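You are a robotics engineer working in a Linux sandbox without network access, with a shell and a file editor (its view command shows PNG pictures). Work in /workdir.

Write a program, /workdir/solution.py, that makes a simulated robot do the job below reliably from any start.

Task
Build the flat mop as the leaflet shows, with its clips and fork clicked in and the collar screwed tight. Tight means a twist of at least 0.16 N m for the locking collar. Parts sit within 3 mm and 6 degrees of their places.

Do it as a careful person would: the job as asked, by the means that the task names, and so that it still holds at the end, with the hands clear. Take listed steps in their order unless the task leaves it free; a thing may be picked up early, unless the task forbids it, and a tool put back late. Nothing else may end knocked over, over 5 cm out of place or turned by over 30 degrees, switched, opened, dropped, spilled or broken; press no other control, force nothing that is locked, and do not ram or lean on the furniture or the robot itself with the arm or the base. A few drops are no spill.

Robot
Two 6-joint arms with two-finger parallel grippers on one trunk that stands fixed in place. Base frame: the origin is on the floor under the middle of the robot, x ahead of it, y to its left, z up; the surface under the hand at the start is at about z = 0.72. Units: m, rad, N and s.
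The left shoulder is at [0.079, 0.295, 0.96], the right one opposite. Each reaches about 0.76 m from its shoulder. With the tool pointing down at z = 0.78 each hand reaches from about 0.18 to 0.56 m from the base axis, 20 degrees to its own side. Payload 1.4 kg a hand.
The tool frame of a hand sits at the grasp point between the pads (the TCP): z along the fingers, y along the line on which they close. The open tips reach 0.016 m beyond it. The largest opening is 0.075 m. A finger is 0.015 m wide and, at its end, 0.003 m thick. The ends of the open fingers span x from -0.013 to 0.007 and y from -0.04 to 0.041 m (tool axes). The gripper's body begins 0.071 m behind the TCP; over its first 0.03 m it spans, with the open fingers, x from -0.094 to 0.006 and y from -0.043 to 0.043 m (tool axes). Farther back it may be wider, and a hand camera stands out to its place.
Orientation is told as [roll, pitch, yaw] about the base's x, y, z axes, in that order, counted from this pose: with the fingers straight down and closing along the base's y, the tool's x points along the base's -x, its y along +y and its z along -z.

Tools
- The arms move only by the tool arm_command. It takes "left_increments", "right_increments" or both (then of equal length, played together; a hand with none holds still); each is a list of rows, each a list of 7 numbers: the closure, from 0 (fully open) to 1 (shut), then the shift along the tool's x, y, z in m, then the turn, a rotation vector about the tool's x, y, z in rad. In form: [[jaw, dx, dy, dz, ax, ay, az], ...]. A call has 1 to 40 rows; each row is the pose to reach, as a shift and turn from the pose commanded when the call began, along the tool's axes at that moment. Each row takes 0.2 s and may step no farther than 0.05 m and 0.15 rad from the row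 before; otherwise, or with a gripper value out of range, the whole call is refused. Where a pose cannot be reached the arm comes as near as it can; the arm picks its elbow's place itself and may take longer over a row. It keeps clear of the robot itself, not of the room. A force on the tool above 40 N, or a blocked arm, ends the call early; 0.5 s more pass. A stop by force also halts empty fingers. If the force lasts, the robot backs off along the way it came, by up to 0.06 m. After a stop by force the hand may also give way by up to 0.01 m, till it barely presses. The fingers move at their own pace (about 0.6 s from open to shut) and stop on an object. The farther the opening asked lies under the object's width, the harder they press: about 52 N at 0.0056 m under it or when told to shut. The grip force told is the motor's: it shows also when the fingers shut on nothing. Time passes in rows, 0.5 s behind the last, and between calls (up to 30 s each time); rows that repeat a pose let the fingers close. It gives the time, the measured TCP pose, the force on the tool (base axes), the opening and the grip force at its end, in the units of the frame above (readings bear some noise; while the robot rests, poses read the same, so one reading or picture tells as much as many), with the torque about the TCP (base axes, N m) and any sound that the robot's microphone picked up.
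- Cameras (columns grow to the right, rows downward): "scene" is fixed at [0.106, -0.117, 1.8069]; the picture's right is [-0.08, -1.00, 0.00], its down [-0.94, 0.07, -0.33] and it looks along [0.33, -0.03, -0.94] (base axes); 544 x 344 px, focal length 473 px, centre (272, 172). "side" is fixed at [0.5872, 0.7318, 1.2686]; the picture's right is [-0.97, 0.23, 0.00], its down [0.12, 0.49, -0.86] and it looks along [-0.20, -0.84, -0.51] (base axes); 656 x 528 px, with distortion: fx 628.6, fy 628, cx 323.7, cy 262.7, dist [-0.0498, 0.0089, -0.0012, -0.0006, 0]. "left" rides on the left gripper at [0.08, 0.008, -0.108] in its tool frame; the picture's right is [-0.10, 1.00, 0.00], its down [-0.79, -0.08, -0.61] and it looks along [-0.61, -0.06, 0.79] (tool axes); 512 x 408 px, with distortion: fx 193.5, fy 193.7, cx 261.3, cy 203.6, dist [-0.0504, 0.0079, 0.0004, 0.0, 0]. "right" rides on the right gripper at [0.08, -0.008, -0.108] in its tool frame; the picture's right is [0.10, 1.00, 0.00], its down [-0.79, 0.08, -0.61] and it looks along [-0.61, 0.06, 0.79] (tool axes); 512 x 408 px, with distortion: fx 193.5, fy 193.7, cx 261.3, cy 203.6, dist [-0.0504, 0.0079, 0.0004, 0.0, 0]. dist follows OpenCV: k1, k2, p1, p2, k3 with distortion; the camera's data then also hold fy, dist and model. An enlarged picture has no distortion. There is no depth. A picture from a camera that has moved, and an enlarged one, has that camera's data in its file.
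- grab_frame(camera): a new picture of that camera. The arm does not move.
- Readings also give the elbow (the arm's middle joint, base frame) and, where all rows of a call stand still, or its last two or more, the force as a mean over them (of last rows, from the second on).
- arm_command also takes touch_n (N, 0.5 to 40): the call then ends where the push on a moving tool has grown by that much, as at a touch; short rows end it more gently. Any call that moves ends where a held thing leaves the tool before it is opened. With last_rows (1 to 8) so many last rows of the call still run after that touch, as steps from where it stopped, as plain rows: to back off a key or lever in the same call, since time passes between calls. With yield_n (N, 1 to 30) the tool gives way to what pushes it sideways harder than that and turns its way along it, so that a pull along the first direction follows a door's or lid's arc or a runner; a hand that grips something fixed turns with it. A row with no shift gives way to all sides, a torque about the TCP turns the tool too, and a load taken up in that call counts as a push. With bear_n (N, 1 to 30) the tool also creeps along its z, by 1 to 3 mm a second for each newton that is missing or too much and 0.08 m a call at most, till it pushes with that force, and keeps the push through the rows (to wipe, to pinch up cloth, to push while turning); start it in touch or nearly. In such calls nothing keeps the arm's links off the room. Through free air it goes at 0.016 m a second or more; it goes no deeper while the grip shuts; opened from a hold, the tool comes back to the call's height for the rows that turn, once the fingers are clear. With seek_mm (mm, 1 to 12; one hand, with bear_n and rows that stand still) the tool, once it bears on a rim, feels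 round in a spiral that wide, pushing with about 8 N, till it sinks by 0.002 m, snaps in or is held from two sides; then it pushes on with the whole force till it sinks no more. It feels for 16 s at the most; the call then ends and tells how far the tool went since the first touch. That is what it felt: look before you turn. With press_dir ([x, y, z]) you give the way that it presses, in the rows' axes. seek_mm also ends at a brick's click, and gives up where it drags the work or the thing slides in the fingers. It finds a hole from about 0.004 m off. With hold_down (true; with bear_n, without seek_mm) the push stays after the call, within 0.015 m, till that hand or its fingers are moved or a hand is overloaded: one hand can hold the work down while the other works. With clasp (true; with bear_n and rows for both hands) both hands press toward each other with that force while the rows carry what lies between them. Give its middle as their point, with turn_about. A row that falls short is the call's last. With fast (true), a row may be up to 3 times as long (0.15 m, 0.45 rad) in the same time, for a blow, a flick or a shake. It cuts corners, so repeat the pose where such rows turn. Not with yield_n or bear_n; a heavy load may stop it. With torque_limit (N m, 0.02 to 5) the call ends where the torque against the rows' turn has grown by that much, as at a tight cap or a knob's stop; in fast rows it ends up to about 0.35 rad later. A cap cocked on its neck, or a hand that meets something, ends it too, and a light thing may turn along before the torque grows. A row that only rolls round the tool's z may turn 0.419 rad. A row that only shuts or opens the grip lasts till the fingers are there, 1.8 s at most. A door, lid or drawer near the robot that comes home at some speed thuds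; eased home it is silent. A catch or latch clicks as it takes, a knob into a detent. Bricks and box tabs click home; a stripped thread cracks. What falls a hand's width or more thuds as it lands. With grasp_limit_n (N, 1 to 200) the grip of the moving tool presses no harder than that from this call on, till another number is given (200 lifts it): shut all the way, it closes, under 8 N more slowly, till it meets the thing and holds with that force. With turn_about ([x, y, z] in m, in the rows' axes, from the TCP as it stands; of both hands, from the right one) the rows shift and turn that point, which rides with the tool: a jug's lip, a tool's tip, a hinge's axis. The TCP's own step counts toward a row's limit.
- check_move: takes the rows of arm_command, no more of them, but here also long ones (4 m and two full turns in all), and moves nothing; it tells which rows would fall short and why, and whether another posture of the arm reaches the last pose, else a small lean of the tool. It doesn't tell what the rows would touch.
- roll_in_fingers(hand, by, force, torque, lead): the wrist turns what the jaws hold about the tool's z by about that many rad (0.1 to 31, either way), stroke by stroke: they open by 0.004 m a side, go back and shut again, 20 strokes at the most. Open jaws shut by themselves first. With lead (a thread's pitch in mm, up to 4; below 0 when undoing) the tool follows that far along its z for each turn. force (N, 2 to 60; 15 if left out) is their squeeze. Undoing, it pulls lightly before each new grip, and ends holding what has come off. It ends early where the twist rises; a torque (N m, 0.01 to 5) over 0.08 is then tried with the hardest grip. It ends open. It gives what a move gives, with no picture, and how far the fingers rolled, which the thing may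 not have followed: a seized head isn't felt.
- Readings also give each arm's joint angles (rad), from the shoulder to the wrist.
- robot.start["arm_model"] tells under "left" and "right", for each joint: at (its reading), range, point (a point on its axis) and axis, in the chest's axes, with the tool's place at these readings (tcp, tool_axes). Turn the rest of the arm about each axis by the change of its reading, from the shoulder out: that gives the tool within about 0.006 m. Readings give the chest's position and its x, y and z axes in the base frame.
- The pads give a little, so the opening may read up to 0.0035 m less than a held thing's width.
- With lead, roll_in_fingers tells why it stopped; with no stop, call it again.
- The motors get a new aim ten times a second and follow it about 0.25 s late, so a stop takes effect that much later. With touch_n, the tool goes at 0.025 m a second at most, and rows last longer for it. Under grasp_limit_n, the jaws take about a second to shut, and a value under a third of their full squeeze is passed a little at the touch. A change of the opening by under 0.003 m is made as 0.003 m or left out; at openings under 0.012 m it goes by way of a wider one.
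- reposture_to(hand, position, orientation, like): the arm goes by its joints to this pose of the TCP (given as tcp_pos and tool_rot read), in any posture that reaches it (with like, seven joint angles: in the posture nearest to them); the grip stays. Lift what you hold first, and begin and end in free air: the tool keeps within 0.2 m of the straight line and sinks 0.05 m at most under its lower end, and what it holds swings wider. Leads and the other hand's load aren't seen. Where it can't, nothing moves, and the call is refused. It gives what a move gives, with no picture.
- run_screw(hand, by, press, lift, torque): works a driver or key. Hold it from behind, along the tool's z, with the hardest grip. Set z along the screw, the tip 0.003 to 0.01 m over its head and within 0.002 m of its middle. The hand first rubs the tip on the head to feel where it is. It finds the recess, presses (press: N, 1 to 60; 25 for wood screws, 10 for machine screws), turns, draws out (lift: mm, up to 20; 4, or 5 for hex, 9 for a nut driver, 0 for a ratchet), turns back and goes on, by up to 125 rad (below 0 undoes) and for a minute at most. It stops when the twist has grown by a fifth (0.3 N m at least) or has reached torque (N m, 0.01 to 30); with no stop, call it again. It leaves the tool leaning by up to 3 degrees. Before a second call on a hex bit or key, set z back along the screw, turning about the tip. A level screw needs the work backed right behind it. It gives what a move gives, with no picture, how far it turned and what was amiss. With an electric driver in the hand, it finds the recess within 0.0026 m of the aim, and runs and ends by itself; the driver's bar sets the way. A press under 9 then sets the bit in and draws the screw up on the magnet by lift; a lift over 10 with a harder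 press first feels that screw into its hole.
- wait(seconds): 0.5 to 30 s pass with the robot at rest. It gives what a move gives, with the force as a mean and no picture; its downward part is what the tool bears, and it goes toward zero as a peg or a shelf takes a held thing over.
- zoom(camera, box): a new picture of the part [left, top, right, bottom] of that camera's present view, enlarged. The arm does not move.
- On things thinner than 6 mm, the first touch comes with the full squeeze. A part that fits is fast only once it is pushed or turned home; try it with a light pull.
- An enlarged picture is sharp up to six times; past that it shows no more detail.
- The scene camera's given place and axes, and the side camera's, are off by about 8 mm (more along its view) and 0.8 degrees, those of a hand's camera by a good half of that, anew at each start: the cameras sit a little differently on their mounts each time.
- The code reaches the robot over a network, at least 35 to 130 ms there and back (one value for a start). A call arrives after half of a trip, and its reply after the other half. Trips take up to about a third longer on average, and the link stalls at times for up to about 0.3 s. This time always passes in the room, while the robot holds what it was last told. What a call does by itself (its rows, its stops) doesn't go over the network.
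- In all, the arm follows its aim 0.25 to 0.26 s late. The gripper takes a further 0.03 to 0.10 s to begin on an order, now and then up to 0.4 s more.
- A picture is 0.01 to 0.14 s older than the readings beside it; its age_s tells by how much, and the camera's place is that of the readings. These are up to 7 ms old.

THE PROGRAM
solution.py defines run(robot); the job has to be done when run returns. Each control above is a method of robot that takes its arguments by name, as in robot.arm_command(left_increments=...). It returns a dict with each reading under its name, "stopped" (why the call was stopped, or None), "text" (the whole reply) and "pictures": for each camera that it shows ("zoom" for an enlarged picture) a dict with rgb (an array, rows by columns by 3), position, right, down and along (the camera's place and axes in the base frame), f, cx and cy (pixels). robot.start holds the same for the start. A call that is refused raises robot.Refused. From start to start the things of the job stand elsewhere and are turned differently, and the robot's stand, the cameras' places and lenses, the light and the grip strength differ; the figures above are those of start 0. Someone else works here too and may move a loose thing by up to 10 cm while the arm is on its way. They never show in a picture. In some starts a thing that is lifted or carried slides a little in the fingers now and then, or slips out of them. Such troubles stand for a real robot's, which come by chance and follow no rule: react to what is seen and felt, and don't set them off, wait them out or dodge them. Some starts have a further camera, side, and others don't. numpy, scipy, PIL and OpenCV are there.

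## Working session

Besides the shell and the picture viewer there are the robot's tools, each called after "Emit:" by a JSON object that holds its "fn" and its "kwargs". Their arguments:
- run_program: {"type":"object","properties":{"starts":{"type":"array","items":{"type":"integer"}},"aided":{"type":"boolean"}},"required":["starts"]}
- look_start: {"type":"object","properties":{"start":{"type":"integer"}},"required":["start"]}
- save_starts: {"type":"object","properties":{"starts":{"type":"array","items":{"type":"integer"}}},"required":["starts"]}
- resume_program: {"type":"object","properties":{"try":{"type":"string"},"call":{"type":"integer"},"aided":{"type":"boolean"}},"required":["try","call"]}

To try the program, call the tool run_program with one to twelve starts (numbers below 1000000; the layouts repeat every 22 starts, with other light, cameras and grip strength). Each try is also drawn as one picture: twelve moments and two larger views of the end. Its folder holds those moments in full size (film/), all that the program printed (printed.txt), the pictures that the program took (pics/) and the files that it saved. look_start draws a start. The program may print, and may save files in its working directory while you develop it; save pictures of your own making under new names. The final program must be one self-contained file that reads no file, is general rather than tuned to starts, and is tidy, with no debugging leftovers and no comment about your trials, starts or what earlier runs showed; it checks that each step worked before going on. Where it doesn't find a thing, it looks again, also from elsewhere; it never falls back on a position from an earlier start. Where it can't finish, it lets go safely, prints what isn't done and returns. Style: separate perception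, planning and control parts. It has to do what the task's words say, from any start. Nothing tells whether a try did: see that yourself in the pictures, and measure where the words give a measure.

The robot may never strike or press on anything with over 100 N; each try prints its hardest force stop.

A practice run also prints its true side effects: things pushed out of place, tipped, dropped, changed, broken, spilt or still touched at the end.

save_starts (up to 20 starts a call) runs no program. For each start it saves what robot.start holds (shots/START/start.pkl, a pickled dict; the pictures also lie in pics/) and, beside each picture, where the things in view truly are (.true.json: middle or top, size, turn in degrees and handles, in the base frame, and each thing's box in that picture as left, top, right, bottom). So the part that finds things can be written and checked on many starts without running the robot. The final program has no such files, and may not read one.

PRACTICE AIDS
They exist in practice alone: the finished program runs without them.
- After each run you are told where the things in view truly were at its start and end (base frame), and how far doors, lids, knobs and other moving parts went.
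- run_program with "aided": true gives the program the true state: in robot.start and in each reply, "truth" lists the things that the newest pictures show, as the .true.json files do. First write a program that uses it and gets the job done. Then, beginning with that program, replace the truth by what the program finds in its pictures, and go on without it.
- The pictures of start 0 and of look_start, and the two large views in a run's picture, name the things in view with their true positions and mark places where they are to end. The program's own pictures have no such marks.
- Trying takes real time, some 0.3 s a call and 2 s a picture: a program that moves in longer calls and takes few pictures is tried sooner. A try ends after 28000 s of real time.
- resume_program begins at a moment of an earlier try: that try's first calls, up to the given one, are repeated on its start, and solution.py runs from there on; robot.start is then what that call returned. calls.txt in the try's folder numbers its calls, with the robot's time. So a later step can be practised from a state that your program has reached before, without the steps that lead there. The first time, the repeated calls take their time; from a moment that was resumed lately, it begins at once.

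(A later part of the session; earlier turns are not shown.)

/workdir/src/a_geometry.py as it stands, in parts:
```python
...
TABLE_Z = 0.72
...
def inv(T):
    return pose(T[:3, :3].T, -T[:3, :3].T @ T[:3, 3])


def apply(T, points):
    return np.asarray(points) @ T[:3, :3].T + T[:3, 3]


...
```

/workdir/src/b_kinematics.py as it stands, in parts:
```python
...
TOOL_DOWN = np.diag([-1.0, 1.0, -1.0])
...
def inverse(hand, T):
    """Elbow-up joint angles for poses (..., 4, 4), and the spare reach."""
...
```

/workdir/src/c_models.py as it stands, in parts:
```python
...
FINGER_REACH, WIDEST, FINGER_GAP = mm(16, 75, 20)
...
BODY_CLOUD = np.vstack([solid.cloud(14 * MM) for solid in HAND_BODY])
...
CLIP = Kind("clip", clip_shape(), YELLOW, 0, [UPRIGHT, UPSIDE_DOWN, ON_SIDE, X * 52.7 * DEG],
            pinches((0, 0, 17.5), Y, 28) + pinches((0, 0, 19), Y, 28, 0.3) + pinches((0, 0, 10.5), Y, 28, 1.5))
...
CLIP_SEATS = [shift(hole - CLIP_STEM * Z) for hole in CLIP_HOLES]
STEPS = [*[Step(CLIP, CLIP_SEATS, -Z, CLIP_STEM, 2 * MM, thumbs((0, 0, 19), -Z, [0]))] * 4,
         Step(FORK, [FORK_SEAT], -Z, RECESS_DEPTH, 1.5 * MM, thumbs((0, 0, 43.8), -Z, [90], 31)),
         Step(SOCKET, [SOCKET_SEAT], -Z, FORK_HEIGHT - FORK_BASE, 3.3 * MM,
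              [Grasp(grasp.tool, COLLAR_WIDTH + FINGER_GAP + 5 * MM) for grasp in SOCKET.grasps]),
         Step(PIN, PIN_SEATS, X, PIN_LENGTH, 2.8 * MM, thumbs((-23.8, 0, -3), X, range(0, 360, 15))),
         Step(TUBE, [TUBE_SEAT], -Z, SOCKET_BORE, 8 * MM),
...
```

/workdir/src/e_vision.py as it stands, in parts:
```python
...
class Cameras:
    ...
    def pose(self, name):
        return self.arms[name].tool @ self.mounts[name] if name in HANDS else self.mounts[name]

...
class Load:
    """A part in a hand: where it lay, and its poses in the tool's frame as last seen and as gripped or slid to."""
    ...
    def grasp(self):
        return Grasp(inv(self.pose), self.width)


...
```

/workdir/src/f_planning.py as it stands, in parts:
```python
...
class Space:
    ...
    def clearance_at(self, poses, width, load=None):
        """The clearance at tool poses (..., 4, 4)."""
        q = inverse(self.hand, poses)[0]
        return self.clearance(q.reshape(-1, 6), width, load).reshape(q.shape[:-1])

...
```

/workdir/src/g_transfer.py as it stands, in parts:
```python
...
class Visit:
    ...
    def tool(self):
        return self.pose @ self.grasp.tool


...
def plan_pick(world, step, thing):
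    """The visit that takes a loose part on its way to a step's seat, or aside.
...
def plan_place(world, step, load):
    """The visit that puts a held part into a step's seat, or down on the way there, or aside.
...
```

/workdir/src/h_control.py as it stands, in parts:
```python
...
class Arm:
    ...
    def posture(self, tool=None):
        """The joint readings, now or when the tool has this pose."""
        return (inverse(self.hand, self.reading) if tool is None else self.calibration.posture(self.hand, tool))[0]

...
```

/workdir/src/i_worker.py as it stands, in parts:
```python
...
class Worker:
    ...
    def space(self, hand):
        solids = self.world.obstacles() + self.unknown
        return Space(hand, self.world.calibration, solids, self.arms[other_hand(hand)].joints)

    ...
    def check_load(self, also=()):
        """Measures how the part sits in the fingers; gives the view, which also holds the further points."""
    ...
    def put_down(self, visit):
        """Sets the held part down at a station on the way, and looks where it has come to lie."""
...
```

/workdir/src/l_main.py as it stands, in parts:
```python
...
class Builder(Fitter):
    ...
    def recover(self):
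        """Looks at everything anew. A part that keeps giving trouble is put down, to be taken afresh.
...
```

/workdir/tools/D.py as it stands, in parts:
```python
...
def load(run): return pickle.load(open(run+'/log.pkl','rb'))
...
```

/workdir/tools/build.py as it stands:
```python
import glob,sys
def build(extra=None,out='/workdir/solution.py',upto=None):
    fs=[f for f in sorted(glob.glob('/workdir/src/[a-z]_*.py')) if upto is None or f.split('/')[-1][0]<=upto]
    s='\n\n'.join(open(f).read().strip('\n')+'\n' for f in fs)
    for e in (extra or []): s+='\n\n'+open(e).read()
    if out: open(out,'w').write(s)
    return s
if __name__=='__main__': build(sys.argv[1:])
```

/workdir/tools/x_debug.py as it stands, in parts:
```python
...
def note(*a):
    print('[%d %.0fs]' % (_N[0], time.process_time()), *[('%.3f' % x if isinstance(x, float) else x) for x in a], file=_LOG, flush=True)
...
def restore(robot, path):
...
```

```bash
cd /workdir; grep -n -E "plan|PRINT|TROUBLE|CHECKPOINT| load " runs/089_start173/log.txt | cut -c1-220 | head -70; cat src/c_models.py | sed -n 1,90p
```

```text
46:[54 8s] CHECKPOINT step 0
47:[54 9s] plan l0,l0 at [0.46 0.17 0.75]  spare 67
59:[65 9s]   load 0.87 0.95 n57 [-0.05 -0.03  0.64  0.01  0.07  0.  ] err [-1.7  3.   0.4] true [0.458, 0.164, 0.753] yaw 111.0 tilt 1
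60:[65 9s] plan l0 at [ 0.3  -0.01  0.76]  spare 101
61:[65 10s] CHECKPOINT holding
65:[68 10s]   load 0.87 0.93 n57 [ 0.3  -0.05  0.04  0.08 -0.02  0.  ] err [-2.   1.5 -0.2] true [0.305, -0.012, 0.761] yaw 107.0 tilt 0
77:[76 10s]   load 0.87 0.93 n57 [ 0.3  -0.05  0.07  0.07 -0.02  0.  ] err [-2.   1.7  0.4] true [0.302, -0.011, 0.751] yaw 107.0 tilt 0
84:[79 10s]   load 0.86 0.93 n57 [ 0.32 -0.05  0.05  0.07 -0.03  0.  ] err [-1.5  0.8  0.6] true [0.302, -0.011, 0.751] yaw 107.0 tilt 0
98:[89 11s] PRINT The clip has clicked in.
99:[89 11s] CHECKPOINT step 1
100:[89 13s] plan r-11,r-11 at [ 0.59 -0.15  0.75]  spare 34
112:[102 14s]   load 0.75 0.84 n62 [-1.39  0.04  1.3   0.    0.16  0.  ] err [-0.9  1.3 -0.9] true [0.585, -0.16, 0.751] yaw 57.0 tilt 1
113:[102 14s] plan r-10 at [ 0.48 -0.08  0.76]  spare 65
114:[102 14s] CHECKPOINT holding
118:[106 15s]   load 0.98 0.94 n62 [-0.08 -0.02 -1.52 -0.02 -0.06 -0.  ] err [-0.7  0.1  0.2] true [0.479, -0.079, 0.763] yaw -147.0 tilt 1
125:[109 15s]   load 0.98 0.95 n62 [-0.08 -0.02 -1.52 -0.01 -0.07 -0.  ] err [-2.1  0.2  1.5] true [0.479, -0.083, 0.75] yaw -147.0 tilt 0
154:[135 16s] PRINT The clip has clicked in.
155:[135 17s] CHECKPOINT step 2
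156:[135 17s] plan l0,l0 at [0.34 0.2  0.75]  spare 189
168:[148 17s]   load 0.87 0.94 n57 [-1.36  0.01 -0.41  0.05  0.03 -0.  ] err [-1.4  2.9  0.2] true [0.342, 0.194, 0.755] yaw 14.0 tilt 1
169:[148 18s] plan l0 at [ 0.28 -0.05  0.76]  spare 121
170:[148 18s] CHECKPOINT holding
174:[152 18s]   load 0.86 0.97 n57 [-1.02  0.08 -0.92  0.   -0.03  0.  ] err [-3.8  0.6 -0.1] true [0.288, -0.054, 0.76] yaw -144.0 tilt 0
181:[155 18s]   load 0.92 0.97 n57 [-1.06  0.11 -0.86 -0.05 -0.06  0.  ] err [-3.3  1.1 -0.3] true [0.285, -0.054, 0.751] yaw -144.0 tilt 1
194:[165 19s] PRINT The clip has clicked in.
195:[165 19s] CHECKPOINT step 3
196:[165 20s] plan l41,l41,r0,r0 at [0.68 0.24 0.75]  spare 34
208:[177 20s]   load 0.66 0.84 n84 [ 0.78  0.   -0.9  -0.04  0.18  0.03] err [0.5 2.1 5.2] true [0.685, 0.23, 0.75] yaw -13.0 tilt 1
209:[177 22s] plan l41,r0,r0 at [ 0.35 -0.19  0.74]  spare 73
211:[179 22s]   load 0.64 0.83 n84 [ 0.6   0.   -0.82 -0.02  0.14  0.02] err [-3.3 -0.8  1.2] true [0.356, -0.198, 0.758] yaw -91.0 tilt 1
218:[186 23s] plan r0,r0 at [ 0.35 -0.2   0.75]  spare 195
230:[199 24s] PRINT Trouble: the fingers missed the clip.
231:[199 24s] TROUBLE the fingers missed the clip 
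232:[199 24s] CHECKPOINT trouble
251:[212 28s] CHECKPOINT step 3
252:[212 30s] plan r0,r0 at [ 0.29 -0.2   0.75]  spare 173
264:[223 30s]   load 0.80 0.95 n60 [-0.84  0.01  0.09  0.    0.06  0.  ] err [-2.4 -0.  -0.6] true [0.292, -0.203, 0.756] yaw -93.0 tilt 1
265:[223 30s] plan r0 at [ 0.46 -0.12  0.76]  spare 67
266:[223 30s] CHECKPOINT holding
270:[226 30s]   load 0.86 0.91 n60 [-1.11  0.    0.81 -0.    0.24  0.  ] err [-1.9  0.5 -1.3] true [0.462, -0.123, 0.761] yaw -100.0 tilt 0
278:[230 31s]   load 0.89 0.93 n60 [-1.05  0.01  0.72 -0.02  0.23  0.  ] err [-1.6  0.4 -0.7] true [0.46, -0.126, 0.752] yaw -99.0 tilt 1
291:[239 31s] PRINT The clip has clicked in.
292:[239 31s] CHECKPOINT step 4
293:[239 31s] plan l51,l-37 at [0.55 0.09 0.74]  spare 51
307:[253 32s]   load 0.86 0.31 n92 [-0.77  0.02 -0.71  0.04 -0.19 -0.06] err [-1.2  1.1  2.8] true [0.544, 0.071, 0.757] yaw 178.0 tilt 90
308:[253 32s] plan l-37 at [ 0.38 -0.06  0.76]  spare 104
309:[253 32s] CHECKPOINT holding
313:[257 33s]   load 0.90 0.45 n91 [-0.69 -0.04 -0.85  0.12 -0.17 -0.09] err [-2.5  1.5  1.4] true [0.381, -0.072, 0.774] yaw -22.0 tilt 0
324:[264 33s]   load 0.89 0.51 n91 [-0.67 -0.01 -0.81  0.   -0.21  0.05] err [-2.9  1.3  1.1] true [0.382, -0.07, 0.764] yaw -22.0 tilt 0
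338:[274 34s] PRINT The fork has clicked in.
339:[274 34s] CHECKPOINT step 5
344:[279 35s] plan r46,r45 at [ 0.65 -0.03  0.78]  spare 31
358:[292 35s]   load 0.88 0.51 n121 [ 0.24  0.11 -2.16  0.3  -0.15 -0.05] err [-2.5  4.3  3. ] true [0.647, -0.024, 0.774] yaw -83.0 tilt 2
359:[292 36s] plan r44 at [ 0.38 -0.07  0.8 ]  spare 187
360:[292 36s] CHECKPOINT holding
364:[295 36s]   load 0.84 0.56 n121 [ 0.24 -0.12 -1.39 -0.14  0.08  0.27] err [-2.3  2.3  0. ] true [0.384, -0.069, 0.822] yaw -21.0 tilt 2
371:[298 36s]   load 0.88 0.58 n121 [ 0.29 -0.15 -1.46 -0.19 -0.02  0.37] err [-1.7  1.7 -0.5] true [0.382, -0.069, 0.816] yaw -21.0 tilt 2
381:[307 37s] PRINT The socket is on.
382:[307 37s] CHECKPOINT step 6
383:[307 39s] plan r14,r15,r0,r0 at [ 0.57 -0.38  0.74]  spare 43
395:[319 40s]   load 0.99 0.94 n83 [ 0.44  0.02 -0.56 -0.02 -0.08  0.  ] err [ 0.2 -1.  -0.1] true [0.59, -0.397, 0.75] yaw 161.0 tilt 1
396:[319 42s] plan r15,r0,r0 at [ 0.35 -0.22  0.74]  spare 179
398:[321 44s]   load 0.99 0.85 n83 [ 0.49 -0.   -0.69 -0.02 -0.05 -0.03] err [-2.3  4.  -2.6] true [0.354, -0.2, 0.751] yaw -90.0 tilt 2
404:[327 44s] plan r0,r0 at [ 0.35 -0.22  0.74]  spare 176
417:[340 45s]   load 0.97 0.96 n107 [ 1.34 -0.08 -0.55  0.02 -0.04 -0.19] err [-2.3  1.8 -0.1] true [0.349, -0.199, 0.754] yaw -90.0 tilt 0
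418:[340 45s] plan r0 at [ 0.41 -0.08  0.77]  spare 91
419:[340 45s] CHECKPOINT holding
423:[343 45s]   load 0.94 0.91 n105 [ 1.17  0.09 -0.06  0.06 -0.16 -0.22] err [-3.1  3.   0.7] true [0.446, -0.1, 0.757] yaw -23.0 tilt 1
433:[349 46s]   load 0.95 0.90 n107 [ 1.33 -0.02 -0.37  0.07 -0.14 -0.06] err [-3.   3.2  0.6] true [0.437, -0.093, 0.762] yaw -22.0 tilt 1
442:[354 46s]   load 0.95 0.90 n107 [ 1.32 -0.04 -0.39  0.02 -0.14 -0.01] err [-2.8  3.4  0.6] true [0.437, -0.093, 0.761] yaw -22.0 tilt 1
# =============================================================================
# Models of the parts and the hands
# =============================================================================

COLOURS = TEAL, YELLOW, RED, DARK, GREY, WOOD, METAL, PLAIN = range(8)
ALONG_X, QUARTER_TURN = rot(Y * np.pi / 2), turn(Z * np.pi / 2)


@dataclass
class Shape:
    """What a camera can see of a rigid thing: convex solids with their colours, their edges and their skin.

    An edge sample has the columns: point, tangent, the normals of its two faces, rounding, colour.
    A skin sample has: point, normal, colour.
    """
    solids: list
    colours: list
    edges: np.ndarray
    skin: np.ndarray

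    def moved(self, T):
        edges, skin = self.edges.copy(), self.skin.copy()
        for samples, vectors in ((edges, 4), (skin, 2)):
            for k in range(vectors):
                samples[:, 3 * k:3 * k + 3] = samples[:, 3 * k:3 * k + 3] @ T[:3, :3].T
            samples[:, :3] += T[:3, 3]
        return Shape([solid.moved(T) for solid in self.solids], self.colours, edges, skin)

    def __add__(self, other):
        return Shape(self.solids + other.solids, self.colours + other.colours,
                     np.vstack([self.edges, other.edges]), np.vstack([self.skin, other.skin]))

    def faceless(self, margin=0.0):
        return Shape([solid.grown(margin) for solid in self.solids], self.colours, self.edges[:0], self.skin[:0])

    @property
    def corners(self):
        return np.vstack([solid.corners for solid in self.solids])


def sample_lines(a, b, spacing):
    """Points along the lines from a to b, and the line that each one belongs to."""
    counts = np.maximum(1, np.round(np.linalg.norm(b - a, axis=1) / spacing)).astype(int)
    line = np.repeat(np.arange(len(a)), counts)
    share = np.concatenate([(np.arange(n) + 0.5) / n for n in counts])
    return a[line] + (b - a)[line] * share[:, None], line


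def body(colour, solids, rounding=0.8 * MM, spacing=2.5 * MM):
    edges, skin = [], []
    for solid in solids:
        a, b, left, right = solid.edges()
        points, line = sample_lines(a, b, spacing)
        left, right = left[line], right[line]
        core = points - rounding * (left + right) / (1 + np.maximum((left * right).sum(1, keepdims=True), 0))
        edges.append(np.c_[core, unit(b - a)[line], left, right, np.tile([rounding, colour], (len(line), 1))])
        points, normals = solid.skin(1.6 * spacing)
        skin.append(np.c_[points, normals, np.full(len(points), colour)])
    return Shape(list(solids), [colour] * len(solids), np.vstack(edges), np.vstack(skin))


def rim(colour, outline, frame, spacing=2.5 * MM):
    """The edge of an opening in the face whose normal is the frame's z."""
    following = np.roll(outline, -1, axis=0)
    points, line = sample_lines(outline, following, spacing)
    edges = np.c_[points, unit(following - outline)[line], np.tile([*Z, *Z, 0, colour], (len(line), 1))]
    return Shape([], [], edges, np.zeros((0, 7))).moved(frame)


def mm(*values):
    return np.array(values, float) * MM


def mm_box(x, y, z):
    return box(*mm(x, y, z).T)


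def mm_drum(*profile, frame=np.eye(4), count=32):
    return drum(mm(*profile), frame, count)


def cross_hole(colour, radius, x, z):
    """The mouth of a hole along x, in the face that looks away from the middle."""
    return rim(colour, ring(radius * MM, 0, 16), pose(rot(Y * np.sign(x) * np.pi / 2), mm(x, 0, z)))


PLATE_TOP = 18 * MM
CLIP_HOLES = mm((95, 23, 0), (95, -23, 0), (-95, 23, 0), (-95, -23, 0))
CLIP_STEM = 9 * MM
RECESS_DEPTH, FORK_BASE, FORK_HALF, FORK_HEIGHT, HINGE_HEIGHT = mm(9, 14.3, 21.5, 43.8, 32.8)
```

```bash
cd /workdir; sed -n 215,319p src/c_models.py; cat tools/D.py | head -60
```

```text
    """The tool's pose in a part's frame, the part's width between the pads, and how much less it is liked."""
    tool: np.ndarray
    width: float
    cost: float = 0.0


def pinches(point, axis, width, cost=0.0, short=0.0):
    """Grasps of a point of a part along a closing axis, from every side; the pads may stop short of it (all in mm)."""
    R = align(Y, axis) @ spins(Y, np.arange(0, 2 * np.pi - 1e-6, PINCH_STEP))
    return [Grasp(T, width * MM, cost) for T in transforms(R, mm(*point) - R @ (PADS + short * MM * Z))]


@dataclass(eq=False)
class Kind:
    """A kind of part: its shape, how it can lie on the table and how it can be held.

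    Its first rest is the usual one. It looks the same after a turn by the period about its z (0: any turn).
    """
    name: str
    shape: Shape
    colour: int
    period: float
    rests: list
    grasps: list = field(default_factory=list)
    centred: bool = True

    def __post_init__(self):
        self.rests = [resting(self.shape, rot(vector)) if self.centred else shift(TABLE_Z * Z) for vector in self.rests]
        corners = self.shape.corners
        self.middle = (corners.min(axis=0) + corners.max(axis=0)) / 2
        self.radius = np.linalg.norm(corners - self.middle, axis=1).max()
        self.hull = Solid(corners)
        self.cloud = np.vstack([solid.cloud(10 * MM) for solid in self.shape.solids])
        self.twins = transforms(spins(Z, np.arange(0, 6.28, self.period or 15 * DEG)), 0 * Z)
        self.grasps = [grasp for grasp in self.grasps if min(
            solid.distance(apply(grasp.tool, BODY_CLOUD)).min() for solid in self.shape.solids) > 8 * MM]

    def twin_near(self, T, other):
        """The pose that looks like T and is turned least from the other."""
        R = T[:3, :3].T @ other[:3, :3]
        spin = np.arctan2(R[1, 0] - R[0, 1], R[0, 0] + R[1, 1])
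        return T @ turn(Z * (spin - wrap(spin, self.period) if self.period else spin))


UPRIGHT, ON_SIDE, ON_END, UPSIDE_DOWN = 0 * X, X * np.pi / 2, Y * np.pi / 2, X * np.pi
PLATE = Kind("plate", plate_shape(), TEAL, np.pi, [UPRIGHT])
LEAFLET = Kind("leaflet", leaflet_shape(), TEAL, 2 * np.pi, [UPRIGHT], centred=False)
STAND = Kind("stand", stand_shape(), WOOD, np.pi / 2, [UPRIGHT])
CLIP = Kind("clip", clip_shape(), YELLOW, 0, [UPRIGHT, UPSIDE_DOWN, ON_SIDE, X * 52.7 * DEG],
            pinches((0, 0, 17.5), Y, 28) + pinches((0, 0, 19), Y, 28, 0.3) + pinches((0, 0, 10.5), Y, 28, 1.5))
FORK = Kind("fork", fork_shape(), DARK, np.pi, [ON_SIDE, UPRIGHT, ON_END],
            pinches((0, 0, 27), X, 43) + pinches((17, 0, 22), Z, 44, 2) + pinches((17, 0, 22), -Z, 44, 2))
SOCKET = Kind("socket", socket_shape(), GREY, np.pi, [UPRIGHT, UPSIDE_DOWN, ON_SIDE, ON_END],
              [grasp for a in range(0, 180, 30) for grasp in pinches((0, 0, 47), rot(Z * a * DEG) @ X, 32)])
PIN = Kind("pin", pin_shape(), RED, 2 * np.pi, [UPRIGHT],
           [grasp for sign in (1, -1)
            for grasp in pinches((-14, 0, 2), sign * Y, 16) + pinches((-12, 0, 0), sign * X, 24, 4, 9)])
TUBE = Kind("tube", tube_shape(), DARK, 0, [ON_SIDE],
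            pinches((0, 0, 100), Y, 22) + pinches((0, 0, 135), Y, 22, 0.3) + pinches((0, 0, 170), Y, 22, 0.6))
COLLAR = Kind("collar", collar_shape(), RED, 0, [UPRIGHT, UPSIDE_DOWN, ON_SIDE], pinches((0, 0, 11), Y, 39))


def thumbs(point, way, yaws, width=0, hinge=Y):
    """Poses of the tool whose fingertips, that far apart, push a point of a part along a way (mm and degrees).

    The tool tilts about one of its axes, which stays level.
    """
    tilts = spins(hinge, np.arange(-50, 51, 5) * DEG)
    R = (spins(Z, np.array(yaws) * DEG)[:, None] @ TOOL_DOWN @ tilts).reshape(-1, 3, 3)
    tips = mm(*itertools.product((-5.5, 5.5), (-3, 3), (0,)), *itertools.product((-12, 5.5), (-4, 4), (-8,)))
    places = mm(*point) - np.outer((way @ R @ tips.T).max(axis=1), way) - R @ (FINGER_REACH * Z)
    return [Grasp(T, width * MM) for T in transforms(R, places)]


@dataclass
class Step:
    """A step of the leaflet: the part's seats in the plate's frame, the way in (in its own axes) and how deep.

    The part counts as in if it is seen no more than the slack short of its seat. One that may need a last push
    also has the ways to give it one.
    """
    kind: Kind
    seats: list
    way: np.ndarray
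    depth: float
    slack: float
    presses: list = ()


FORK_SEAT = shift(-RECESS_DEPTH * Z)
SOCKET_SEAT = FORK_SEAT @ shift(FORK_BASE * Z)
TUBE_SEAT = SOCKET_SEAT @ shift((SOCKET_HEIGHT - SOCKET_BORE) * Z)
COLLAR_SEAT = SOCKET_SEAT @ shift((SOCKET_HEIGHT - SOCKET_THREAD) * Z)
DROOP = shift(-1.2 * MM * Z) @ turn(-11 * DEG * Y)
PIN_SEATS = [turn(Z * a) @ FORK_SEAT @ shift((-FORK_HALF, 0, HINGE_HEIGHT)) for a in (0, np.pi)]
CLIP_SEATS = [shift(hole - CLIP_STEM * Z) for hole in CLIP_HOLES]
STEPS = [*[Step(CLIP, CLIP_SEATS, -Z, CLIP_STEM, 2 * MM, thumbs((0, 0, 19), -Z, [0]))] * 4,
         Step(FORK, [FORK_SEAT], -Z, RECESS_DEPTH, 1.5 * MM, thumbs((0, 0, 43.8), -Z, [90], 31)),
         Step(SOCKET, [SOCKET_SEAT], -Z, FORK_HEIGHT - FORK_BASE, 3.3 * MM,
              [Grasp(grasp.tool, COLLAR_WIDTH + FINGER_GAP + 5 * MM) for grasp in SOCKET.grasps]),
         Step(PIN, PIN_SEATS, X, PIN_LENGTH, 2.8 * MM, thumbs((-23.8, 0, -3), X, range(0, 360, 15))),
         Step(TUBE, [TUBE_SEAT], -Z, SOCKET_BORE, 8 * MM),
         Step(COLLAR, [COLLAR_SEAT], -Z, TUBE_SEAT[2, 3] + TUBE_LENGTH - COLLAR_SEAT[2, 3], 25 * MM)]
STEP_OF = {step.kind: step for step in STEPS}
LEVELLING = Step(PIN, PIN_SEATS, -Z, 0, 0, thumbs((-17, 0, 7.9), -Z, np.r_[45:136:9, 225:316:9], 0, X))
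from S import *
import os
def load(run): return pickle.load(open(run+'/log.pkl','rb'))
RUNS=sorted(glob.glob('/workdir/runs/009_*')+glob.glob('/workdir/runs/010_*'))
G=lambda a,g=0.65:((np.asarray(a)/255.)**g*255).astype(np.uint8)
KN={'mop plate':PLATE,'cloth clip':CLIP,'swivel fork':FORK,'handle socket':SOCKET,'pivot pin':PIN,'handle tube':TUBE,'locking collar':COLLAR,'handle stand':STAND}
BY={k.name:k for k in KN.values()}
def campose(c): return pose(Rotation.from_matrix(np.c_[c['right'],c['down'],c['along']]).as_matrix(),c['position'])
def tpose(t):
    k=KN[t['name']]; R=rot(Z*t['yaw']*DEG)@(rot(X*np.pi/2) if t['tilt']>45 else np.eye(3)); return pose(R,t['centre']-R@k.middle)
def things(log): return [(KN[t['name']],tpose(t)) for l in log if l['tag']=='things' for t in l['things'] if t['name'] in KN]
def tchroma(log,cam):
    c=[l for l in log if l['tag']=='wide' and l['cam']==cam][0]['pic']; v=View(c['rgb'],campose(c),c['f'],(c['cx']-.5,c['cy']-.5),(0,0))
    uv=v.project(disc(0.2,0.01)+[0.45,-0.1,0.72]); uv=uv[v.shows(uv)]; a,b=chroma(sample(v.image,uv)); return np.median(a),np.median(b)
def mkview(log,l,cam=None):
    c=l['pic']; h=l['cam']; bl=[s.moved(l['read'][h]) for s in finger_solids(l['width'][h])] if h in HANDS else []
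    v=View(c['rgb'],campose(c),c['f'],(c['cx']-.5,c['cy']-.5),tchroma(log,h),bl); v.rgb=c['rgb']
    if cam is not None:
        D=cam@inv(v.camera); v.camera=cam; v.blockers=[s.moved(D) for s in v.blockers]
    return v
def overlay(v,shape,T,txt='',blockers=(),im=None,g=0.65):
    im=G(np.clip(v.image,0,255),g).copy() if im is None else im; e=visible_edges(shape,T,v,blockers)
    for p,w in zip(e.uv,e.weight): cv2.circle(im,(int(round(p[0])),int(round(p[1]))),1,(0,255,0) if w==1 else (255,0,255),-1)
    cv2.putText(im,txt,(4,24),0,0.8,(255,255,0),2); return im
def calibrated(r,log):
    pl=pickle.load(open('/tmp/plates.pkl','rb')); c=Calibration(); P=[T for k,T in things(log) if k is PLATE][0]; c.state[-3:]=P[0,3],P[1,3],heading(P[:3,0]); c.spread[-3:,-3:]=np.diag([4e-4,4e-4,.006])**2
    for i,l in enumerate(log):
        if l['tag']=='plate':
            h=l['cam']; rd=l['read'][h]; c.update(h,rd,Fit(c.tool(h,rd)@inv(rd)@pl[r,i][0],pl[r,i][1],1,1,99))
    return c
def calview(log,l,c):
    h=l['cam']; return mkview(log,l,c.tool(h,l['read'][h])@inv(l['read'][h])@campose(l['pic'])) if h in HANDS else mkview(log,l)
def _rich(x):
    if isinstance(x,dict) and '_view' in x:
        rgb=cv2.imdecode(x['_view'],1); v=View(rgb,x['camera'],x['f'],x['centre'],x['chroma'],_rich(x['blockers'])); v.rgb=rgb; return v
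    if isinstance(x,dict) and '_solid' in x: return Solid(x['_solid'].astype(float),x['planes'].astype(float))
    if isinstance(x,list): return [_rich(y) for y in x]
    return x
class Rec:
    def __init__(s,f):
        s.__dict__.update({k:_rich(v) for k,v in pickle.load(open(f,'rb')).items()}); s.file=f
        if isinstance(getattr(s,'kind',0),str): s.kind=BY[s.kind]
def recs(pat,kind=None):
    out=[]
    for f in sorted(glob.glob('/workdir/runs/'+pat)):
        if kind is None or pickle.load(open(f,'rb')).get('kind')==kind: out.append(Rec(f))
    return out
def big(v,shape,T,scale=2,g=0.55,txt=''):
    im=cv2.resize(G(v.rgb,g),None,fx=scale,fy=scale,interpolation=cv2.INTER_CUBIC); e=visible_edges(shape,T,v)
    for p,w in zip((e.uv+.5)*scale-.5,e.weight): cv2.circle(im,(int(round(p[0])),int(round(p[1]))),1,(0,255,0) if w==1 else (0,0,255),-1)
    uv=v.project(apply(T,shape.corners))*scale; lo=np.maximum(uv.min(0)-25,0).astype(int); hi=(uv.max(0)+25).astype(int)
    im=im[lo[1]:hi[1],lo[0]:hi[0]].copy(); cv2.putText(im,txt,(4,18),0,0.55,(255,255,0),2); return im
def sheet(ims,cols,path='/workdir/view/a.png'):
    h=max(i.shape[0] for i in ims); w=max(i.shape[1] for i in ims); rows=-(-len(ims)//cols); S=np.zeros((h*rows,w*cols,3),np.uint8)
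    for k,i in enumerate(ims): S[k//cols*h:k//cols*h+i.shape[0],k%cols*w:k%cols*w+i.shape[1]]=i
    cv2.imwrite(path,S[...,::-1])
_KINDS=[PLATE,LEAFLET,STAND,CLIP,FORK,SOCKET,PIN,TUBE,COLLAR]
def ckworld(path):
    import gzip; d=pickle.load(gzip.open('/workdir/runs/'+path)); c=Calibration(); w=World(c); c.state,c.spread=d['state'],d['spread']
    th=lambda t:t and Thing(_KINDS[t[0]],t[1],t[2]); seats=[s for st in STEPS for s in st.seats]
```

```bash
cd /workdir; python - <<'E'
import cv2, numpy as np
d='runs/088_start173/pics/'
ims=[]
for n in (154,160,172,181,192,201):
    im=cv2.imread(d+'%03d_zoom.png'%n); s=400/im.shape[0]; im=cv2.resize(im,None,fx=s,fy=s); im=cv2.copyMakeBorder(im[:, :560],0,0,0,max(0,560-im.shape[1]),0); cv2.putText(im,str(n),(4,22),0,0.7,(0,255,255),2); ims.append(im)
cv2.imwrite('/tmp/m.png',np.vstack([np.hstack(ims[:3]),np.hstack(ims[3:])]))
E
```

```text
(no output)
```

View /tmp/m.png

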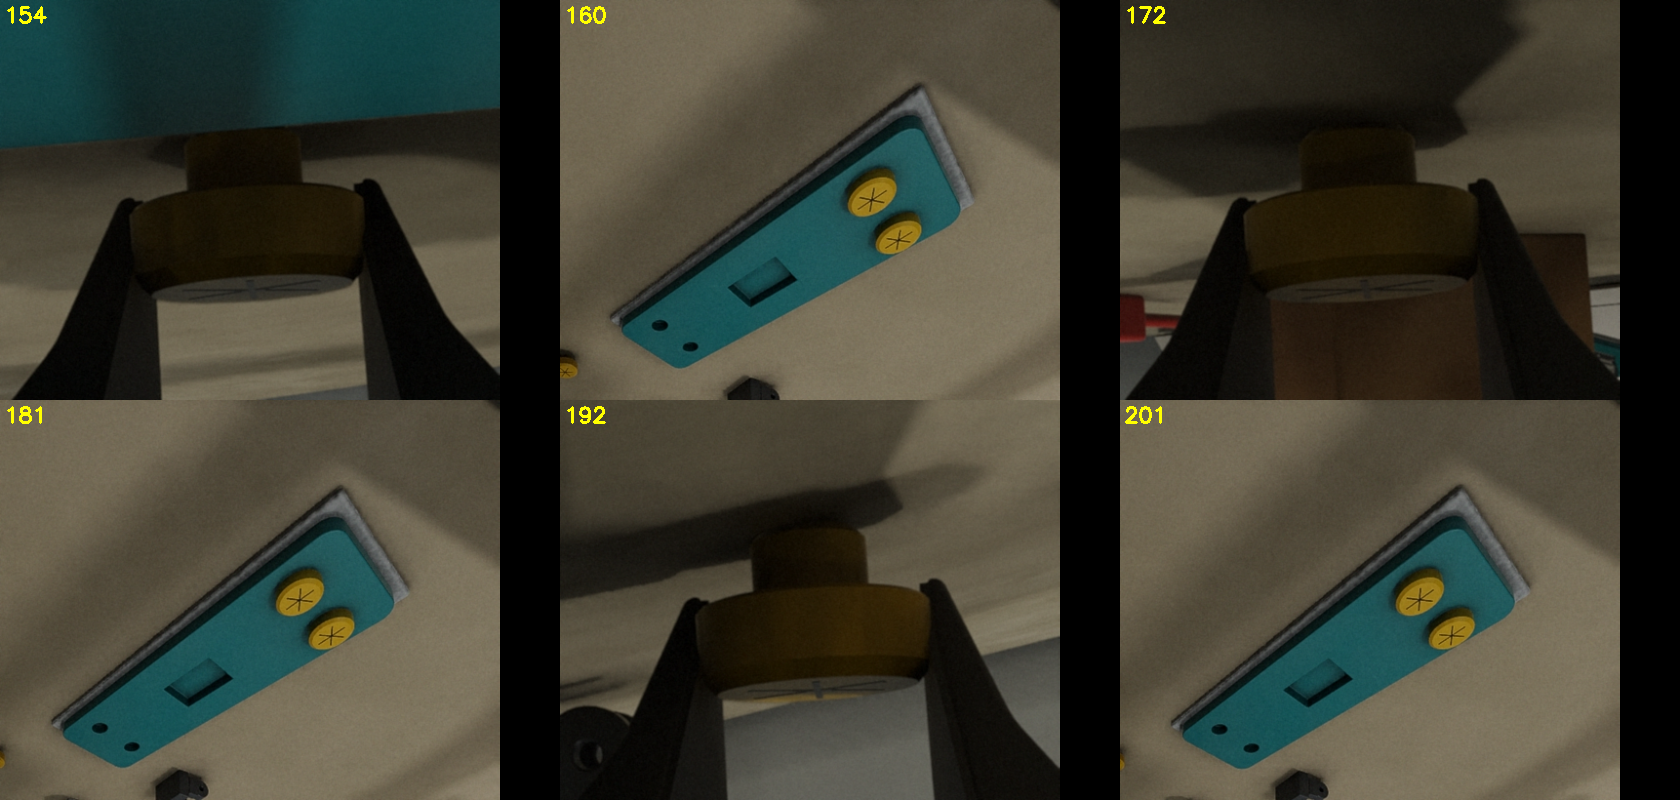

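```bash
cd /workdir; sed -n 178,212p src/c_models.py; cat > tools/x_full.py <<'F'
@guarded
def run(robot):
    w = restore(robot, '/workdir/runs/089_start173/ck_165.pkl')
    wd = w.world
    far = [t for t in wd.loose if t.kind is CLIP][0]
    visit = plan_pick(wd, STEPS[3], far)
    wd.built = [(CLIP, s) for s in CLIP_SEATS if (wd.plate @ s)[0, 3] > 0.4]
    w.last = None
    for a in w.arms.values():
        a.aim, a.guessed = a.reading, True
    w.arms['left'].closure = 1.0
    w.arms['right'].closure = 1 - w.arms['right'].width / WIDEST
    in_hand = inv(visit.grasp.tool)
    w.load = Load('left', CLIP, visit.grasp.width, far.pose, in_hand, in_hand)
    w.check_load()
    w.recover()
    for k in range(4):
        try:
            if k: w.recover()
            if w.load is None: break
            visit = plan_place(wd, STEPS[2], w.load)
            note('CLEAR', w.space('left').clearance_at(visit.tool, w.load.width) * 1000, (apply(visit.tool, BODY_CLOUD)[:, 2].min() - TABLE_Z) * 1000, w.arms['left'].posture(visit.tool))
            w.put_down(visit)
            break
        except Trouble as t:
            a = w.arms['left']
            note('TROUBLE', t, a.push, a.tool[:3, 3], (apply(a.tool, BODY_CLOUD)[:, 2].min() - TABLE_Z) * 1000, a.posture())
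            w.link.robot.grab_frame(camera='side'); w.link.robot.grab_frame(camera='scene'); w.link.robot.grab_frame(camera='right')
F
python tools/build.py tools/x_debug.py tools/x_full.py; sed -n 1,57p src/b_kinematics.py
```

```text
            for profile in (FINGER_TIP, FINGER_MIDDLE, FINGER_ROOT)] for side in (-1, 1)]
FINGER_REACH, WIDEST, FINGER_GAP = mm(16, 75, 20)
PADS, CAMERA = mm((0, 0, 11), (80, 0, -108))
HAND_BODY = [mm_box((-94, 6), (-43, 43), (-87, -58)), mm_box((-94, -70), (-20, 20), (-110, -87)),
             mm_drum((30, -190), (30, -87), frame=shift(mm(-44, 0, 0)), count=12),
             mm_box((-14, 78), (-12, 12), (-130, -114)),
             mm_box((-16, 16), (-23, 23), (-14, 14)).moved(pose(rot(-Y * 37 * DEG), mm(91, 0, -121)))]
FINGER_CLOUDS = [np.vstack([solid.cloud(9 * MM) for solid in finger]) for finger in FINGERS]
BODY_CLOUD = np.vstack([solid.cloud(14 * MM) for solid in HAND_BODY])


def finger_solids(width):
    return [solid.moved(shift(Y * side * width / 2)) for side, finger in zip((-1, 1), FINGERS) for solid in finger]


def hand_cloud(width):
    return np.vstack([BODY_CLOUD, FINGER_CLOUDS[0] - Y * width / 2, FINGER_CLOUDS[1] + Y * width / 2])


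def fingertips_shape(width):
    shape = body(DARK, finger_solids(width)[::3], 0, 1.2 * MM)
    shape.edges = shape.edges[shape.edges[:, 2] > FINGER_TIP[:, 1].min() + 0.5 * MM]
    return shape


def resting(shape, R):
    """The pose in which the shape, turned by R, lies on the table over the origin."""
    corners = shape.corners @ R.T
    middle = (corners.min(axis=0) + corners.max(axis=0)) / 2
    return pose(R, (-middle[0], -middle[1], TABLE_Z - corners[:, 2].min()))


PINCH_STEP = 3.75 * DEG




# =============================================================================
# The arms' kinematics
# =============================================================================

HANDS = ("left", "right")
ARM_BASE = {"left": np.array([0.06, 0.3, 0.96]), "right": np.array([0.06, -0.3, 0.96])}
TOOL_DOWN = np.diag([-1.0, 1.0, -1.0])
SHOULDER_OUT, UPPER_ARM, FOREARM, FOREARM_BEND = 0.02, 0.264, 0.25224, 0.24017
WRIST_LINK = 0.074
WRIST_IN_TOOL = np.array([-0.044, 0.0, -0.1663])
JOINT_AXES = np.array([Z, Y, Y, Y, X, Z])
JOINT_STIFFNESS = np.array([80.0, 80, 80, 12, 12, 12])
JOINT_LOW = np.array([-2.58, -1.535, FOREARM_BEND, -1.535, -1.535, -2.059])
JOINT_HIGH = np.array([2.58, 2.059, 3.054, 1.535, 1.535, 2.059])


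def links(hand, q):
    """The frames (..., 7, 4, 4) behind each of the six joints and at the tool, for angles (..., 6)."""
    offsets = (ARM_BASE[hand], SHOULDER_OUT * X, UPPER_ARM * Z, FOREARM * rot(-Y * FOREARM_BEND)[:, 2],
               WRIST_LINK * Z, 0 * Z)
    frames = [np.eye(4)]
    for k, (offset, axis) in enumerate(zip(offsets, JOINT_AXES)):
        frames.append(frames[-1] @ transforms(spins(axis, q[..., k]), offset))
    return np.stack(frames[1:] + [frames[-1] @ shift(-WRIST_IN_TOOL)], axis=-3)


def forward(hand, q):
    return links(hand, np.asarray(q))[..., -1, :, :]


def give(hand, q, point, force):
    """By how much the joints' aims must lead them for the hand to exert this force at a point."""
    frames = links(hand, q)[:6]
    axes = (frames[:, :3, :3] @ JOINT_AXES[..., None])[..., 0]
    return (axes * np.cross(point - frames[:, :3, 3], force)).sum(axis=1) / JOINT_STIFFNESS


def inverse(hand, T):
    """Elbow-up joint angles for poses (..., 4, 4), and the spare reach."""
    R = T[..., :3, :3]
    wrist = T[..., :3, 3] + R @ WRIST_IN_TOOL - ARM_BASE[hand]
    q0 = np.arctan2(wrist[..., 1], wrist[..., 0])
    out = np.stack([np.cos(q0), np.sin(q0), 0 * q0], axis=-1)
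    side = np.stack([-np.sin(q0), np.cos(q0), 0 * q0], axis=-1)
    lateral = np.einsum("...i,...ij->...j", side, R)
    pitch = wrap(np.arctan2((out * R[..., 2]).sum(-1), R[..., 2, 2]) - 2.4) + 2.4
    r = np.hypot(wrist[..., 0], wrist[..., 1]) - SHOULDER_OUT - WRIST_LINK * np.sin(pitch)
    h = wrist[..., 2] - WRIST_LINK * np.cos(pitch)
    span = np.hypot(r, h)
    bend = np.arccos(np.clip((span**2 - UPPER_ARM**2 - FOREARM**2) / (2 * UPPER_ARM * FOREARM), -1, 1))
    q1 = np.arctan2(r, h) - np.arctan2(FOREARM * np.sin(bend), UPPER_ARM + FOREARM * np.cos(bend))
    q2 = bend + FOREARM_BEND
    q = np.stack([q0, q1, q2, pitch - q1 - q2, -np.arcsin(np.clip(lateral[..., 2], -1, 1)),
                  np.arctan2(lateral[..., 0], lateral[..., 1])], axis=-1)
    return q, np.minimum(UPPER_ARM + FOREARM - span, span - 0.095)
```

Emit:
{"fn": "resume_program", "kwargs": {"try": "088_start173", "call": 135, "aided": true}}

```text
start 173: the program ran to its end; ended at 236 s after 26 calls; force stops 0; side effects: none; picture: runs/090_start173/film.png
truly, at the start (base frame, m): mop plate middle [0.382, -0.069, 0.729], turned 158.0 degrees; handle socket middle [0.653, -0.023, 0.759], turned -83.0 degrees; pivot pin middle [0.594, -0.396, 0.728], turned 161.0 degrees; handle tube middle [0.545, -0.261, 0.834], turned -61.0 degrees; cloth clip middle [0.344, 0.193, 0.73], turned 14.0 degrees; cloth clip middle [0.688, 0.231, 0.73], turned -14.0 degrees; cloth clip middle [0.588, -0.158, 0.73], turned 56.0 degrees; cloth clip middle [0.46, 0.163, 0.73], turned 111.0 degrees; swivel fork middle [0.548, 0.07, 0.736], turned 178.0 degrees; locking collar middle [0.5, -0.381, 0.733], turned -7.0 degrees; brown card box right back ear middle [0.472, 0.528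, 0.721], turned to 0.0 degrees (shut 90.0, open 0.0); brown card box right lid wing middle [0.482, 0.421, 0.721], turned to 0.0 degrees (shut 90.0, open 0.0); handle stand middle [0.545, -0.261, 0.745], turned -61.0 degrees; brown card box right side middle [0.472, 0.637, 0.721], turned to 0.0 degrees (shut 90.0, open 0.0); brown card box back wall middle [0.583, 0.528, 0.721], turned to -0.0 degrees (shut 90.0, open 0.0); brown card box lid middle [0.583, 0.424, 0.721], turned to 0.0 degrees (shut 90.0, open 0.0)
truly, at the end (base frame, m): mop plate middle [0.393, -0.046, 0.729], turned 161.0 degrees; handle socket middle [0.653, -0.023, 0.759], turned -83.0 degrees; pivot pin middle [0.594, -0.396, 0.728], turned 161.0 degrees; handle tube middle [0.545, -0.261, 0.834], turned -61.0 degrees; cloth clip middle [0.295, -0.038, 0.739], turned -138.0 degrees; cloth clip middle [0.431, 0.07, 0.73], turned -2.0 degrees; cloth clip middle [0.588, -0.158, 0.73], turned 56.0 degrees; cloth clip middle [0.31, 0.006, 0.739], turned 105.0 degrees; swivel fork middle [0.548, 0.07, 0.736], turned 178.0 degrees; locking collar middle [0.5, -0.381, 0.733], turned -7.0 degrees; brown card box lid flap middle [0.583, 0.325, 0.721], turned to 0.0 degrees (shut 90.0, open 0.0); brown card box right lid wing middle [0.482, 0.421, 0.721], turned to 0.0 degrees (shut 90.0, open 0.0); handle stand middle [0.545, -0.261, 0.745], turned -61.0 degrees; brown card box lid middle [0.583, 0.424, 0.721], turned to 0.0 degrees (shut 90.0, open 0.0)
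truly, parts that move: brown card box right back ear turns from 90 (shut) to 0 (open) degrees: 0 at the start, 0 to 0 on the way, 0 at the end; brown card box right lid wing turns from 90 (shut) to 0 (open) degrees: 0 at the start, 0 to 0 on the way, 0 at the end; brown card box right side turns from 90 (shut) to 0 (open) degrees: 0 at the start, 0 to 0 on the way, 0 at the end; brown card box back wall turns from 90 (shut) to 0 (open) degrees: -0 at the start, -0 to -0 on the way, -0 at the end; brown card box lid turns from 90 (shut) to 0 (open) degrees: 0 at the start, 0 to 0 on the way, 0 at the end; brown card box lid flap turns from 90 (shut) to 0 (open) degrees: 0 at the start, 0 to 0 on the way, 0 at the end; brown card box left lid wing turns from 90 (shut) to 0 (open) degrees: 0 at the start, 0 to 0 on the way, 0 at the end; brown card box left back ear turns from 90 (shut) to 0 (open) degrees: 0 at the start, 0 to 0 on the way, 0 at the end
```

```bash
cd /workdir; cut -c1-260 runs/090_start173/log.txt
```

```text
[165 2s] plan l41,l41,r0,r0 at [0.68 0.24 0.75]  spare 34
[166 2s]    slid? 0.477 0.728 [ 1.6   0.09 -7.41] 3.926
[166 2s]   load 0.74 0.96 n73 [ 1.6   0.09 -7.41 -0.    3.93 -0.01] err [-1.8  2.1  2.8] true [0.243, 0.365, 0.998] yaw 18.0 tilt 13
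[172 4s]   plate 0.60 0.80 n313 
[174 4s]   plate 0.88 0.89 n360 err [-3.2  2.5  0.2] true [0.393, -0.046, 0.729] yaw 161.0 tilt 0 yaw -18.5
[174 4s]    fused [ 0.06  0.08 -0.09] [ 0.05 -0.04 -0.02] of [ 0.07  0.09 -0.17]
[182 4s]   search stand [0.71]
[182 5s]   search clip [0.71]
[182 6s]   search collar [0.8]
[182 6s]   search pin [0.84]
[182 7s]   search fork [0.88]
[182 8s]   search socket [0.78]
[182 8s]   found tube 0.650 [ 0.54 -0.26  0.83] err [-3.   4.9  0.4] true [0.545, -0.261, 0.834] yaw -61.0 tilt 0
[182 8s]   found clip 0.711 [ 0.59 -0.15  0.73] err [-2.2  3.  -0.5] true [0.588, -0.158, 0.73] yaw 56.0 tilt 0
[182 8s]   found collar 0.803 [ 0.5  -0.38  0.73] err [-2.6  4.4  0.8] true [0.5, -0.381, 0.733] yaw -7.0 tilt 0
[182 8s]   found pin 0.839 [ 0.59 -0.39  0.73] err [-2.8  4.7 -0.1] true [0.594, -0.396, 0.728] yaw 161.0 tilt 0
[182 8s]   found fork 0.880 [0.55 0.07 0.74] err [-2.8  3.4  1. ] true [0.548, 0.07, 0.736] yaw 178.0 tilt 90
[182 8s]   found socket 0.775 [ 0.65 -0.02  0.76] err [-1.4  0.9  0. ] true [0.653, -0.023, 0.759] yaw -83.0 tilt 0
[182 8s]   found stand 0.712 [ 0.54 -0.26  0.75] err [-2.4  4.4  0.4] true [0.545, -0.261, 0.745] yaw -61.0 tilt 0
[182 8s]   found leaflet 0.707 [ 0.84 -0.37  0.86] 
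[182 8s]   wall -0.690
[182 10s] plan l45,l0,l0 at [0.42 0.07 0.74]  spare 200
[182 10s] CLEAR 5.769 24.158 [-0.68  0.68  2.17 -0.36 -0.43 -0.54]
[184 10s]    slid? 0.664 0.721 [-3.15 -0.29  6.57] 3.115
[184 10s]   load 0.71 0.89 n73 [-0.02 -0.01  0.08  0.01  0.15 -0.01] err [-2.5  1.7  1. ] true [0.426, 0.076, 0.747] yaw -2.0 tilt 1
[185 10s]    settle [-1.38  3.73 -1.42]
[186 10s]    settle [ 0.63 -2.03  1.36]
[186 10s]    lead [-6.29  3.4  -6.08 -2.88 -6.77  3.34] run [ 1. -1.  1.  1.  1.  1.] q [-0.68  0.64  2.17 -0.33 -0.43 -0.54] [ 0.66 -1.72  0.07]
[187 10s] down [ 2.04 -1.97  1.01] [ 1.7 -0.4 -2.1]
[189 10s]   cmd left 1 {} F [ 1.1 -0.3  0.8] T [ 0.01  0.06 -0.02] w 44.4 | 
[191 10s]   thing 0.91 0.97 n98 clip err [0.2 1.1 0.1] true [0.431, 0.07, 0.73] yaw -2.0 tilt 0 yaw -0.8
[191 10s] END
```

```bash
cd /workdir; cat > tools/x_full.py <<'F'
@guarded
def run(robot):
    s = robot.start
    note({k: v for k, v in s.items() if k.startswith('left')}, s['text'][-600:])
    T = pose(Rotation.from_euler("xyz", s['left_tool_rot']).as_matrix() @ TOOL_DOWN, s['left_tcp_pos'])
    P = apply(T, BODY_CLOUD); note('lowest body', P[P[:, 2].argmin()] * 1000, inverse('left', T))
    for c in ('scene', 'side', 'right', 'left'):
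        r = robot.grab_frame(camera=c)
        for t in r.get('truth', []):
            if t['name'] in ('mop plate', 'cloth clip'): note(c, t['name'], t['centre'], t['yaw'], t['tilt'])
F
python tools/build.py tools/x_debug.py tools/x_full.py
```

```text
(no output)
```

Emit:
{"fn": "resume_program", "kwargs": {"try": "088_start173", "call": 147, "aided": true}}

```text
start 173: the program ran to its end; ended at 224 s after 4 calls; force stops 0; side effects: fm clip1 is still touched; picture: runs/091_start173/film.png
truly, at the start (base frame, m): mop plate middle [0.382, -0.069, 0.729], turned 158.0 degrees; handle socket middle [0.653, -0.023, 0.759], turned -83.0 degrees; pivot pin middle [0.594, -0.396, 0.728], turned 161.0 degrees; handle tube middle [0.545, -0.261, 0.834], turned -61.0 degrees; cloth clip middle [0.344, 0.193, 0.73], turned 14.0 degrees; cloth clip middle [0.688, 0.231, 0.73], turned -14.0 degrees; cloth clip middle [0.588, -0.158, 0.73], turned 56.0 degrees; cloth clip middle [0.46, 0.163, 0.73], turned 111.0 degrees; swivel fork middle [0.548, 0.07, 0.736], turned 178.0 degrees; locking collar middle [0.5, -0.381, 0.733], turned -7.0 degrees; brown card box right back ear middle [0.472, 0.528, 0.721], turned to 0.0 degrees (shut 90.0, open 0.0); brown card box right lid wing middle [0.482, 0.421, 0.721], turned to 0.0 degrees (shut 90.0, open 0.0); handle stand middle [0.545, -0.261, 0.745], turned -61.0 degrees; brown card box right side middle [0.472, 0.637, 0.721], turned to 0.0 degrees (shut 90.0, open 0.0); brown card box back wall middle [0.583, 0.528, 0.721], turned to -0.0 degrees (shut 90.0, open 0.0); brown card box lid middle [0.583, 0.424, 0.721], turned to 0.0 degrees (shut 90.0, open 0.0)
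truly, at the end (base frame, m): mop plate middle [0.393, -0.046, 0.729], turned 161.0 degrees; handle socket middle [0.653, -0.023, 0.759], turned -83.0 degrees; pivot pin middle [0.594, -0.396, 0.728], turned 161.0 degrees; handle tube middle [0.545, -0.261, 0.834], turned -61.0 degrees; cloth clip middle [0.295, -0.038, 0.739], turned -138.0 degrees; cloth clip middle [0.415, -0.188, 0.73], turned -32.0 degrees; cloth clip middle [0.588, -0.158, 0.73], turned 56.0 degrees; cloth clip middle [0.31, 0.006, 0.739], turned 105.0 degrees; swivel fork middle [0.548, 0.07, 0.736], turned 178.0 degrees; locking collar middle [0.5, -0.381, 0.733], turned -7.0 degrees; handle stand middle [0.545, -0.261, 0.745], turned -61.0 degrees
truly, parts that move: brown card box right back ear turns from 90 (shut) to 0 (open) degrees: 0 at the start, 0 to 0 on the way, 0 at the end; brown card box right lid wing turns from 90 (shut) to 0 (open) degrees: 0 at the start, 0 to 0 on the way, 0 at the end; brown card box right side turns from 90 (shut) to 0 (open) degrees: 0 at the start, 0 to 0 on the way, 0 at the end; brown card box back wall turns from 90 (shut) to 0 (open) degrees: -0 at the start, -0 to -0 on the way, -0 at the end; brown card box lid turns from 90 (shut) to 0 (open) degrees: 0 at the start, 0 to 0 on the way, 0 at the end; brown card box lid flap turns from 90 (shut) to 0 (open) degrees: 0 at the start, 0 to 0 on the way, 0 at the end
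```

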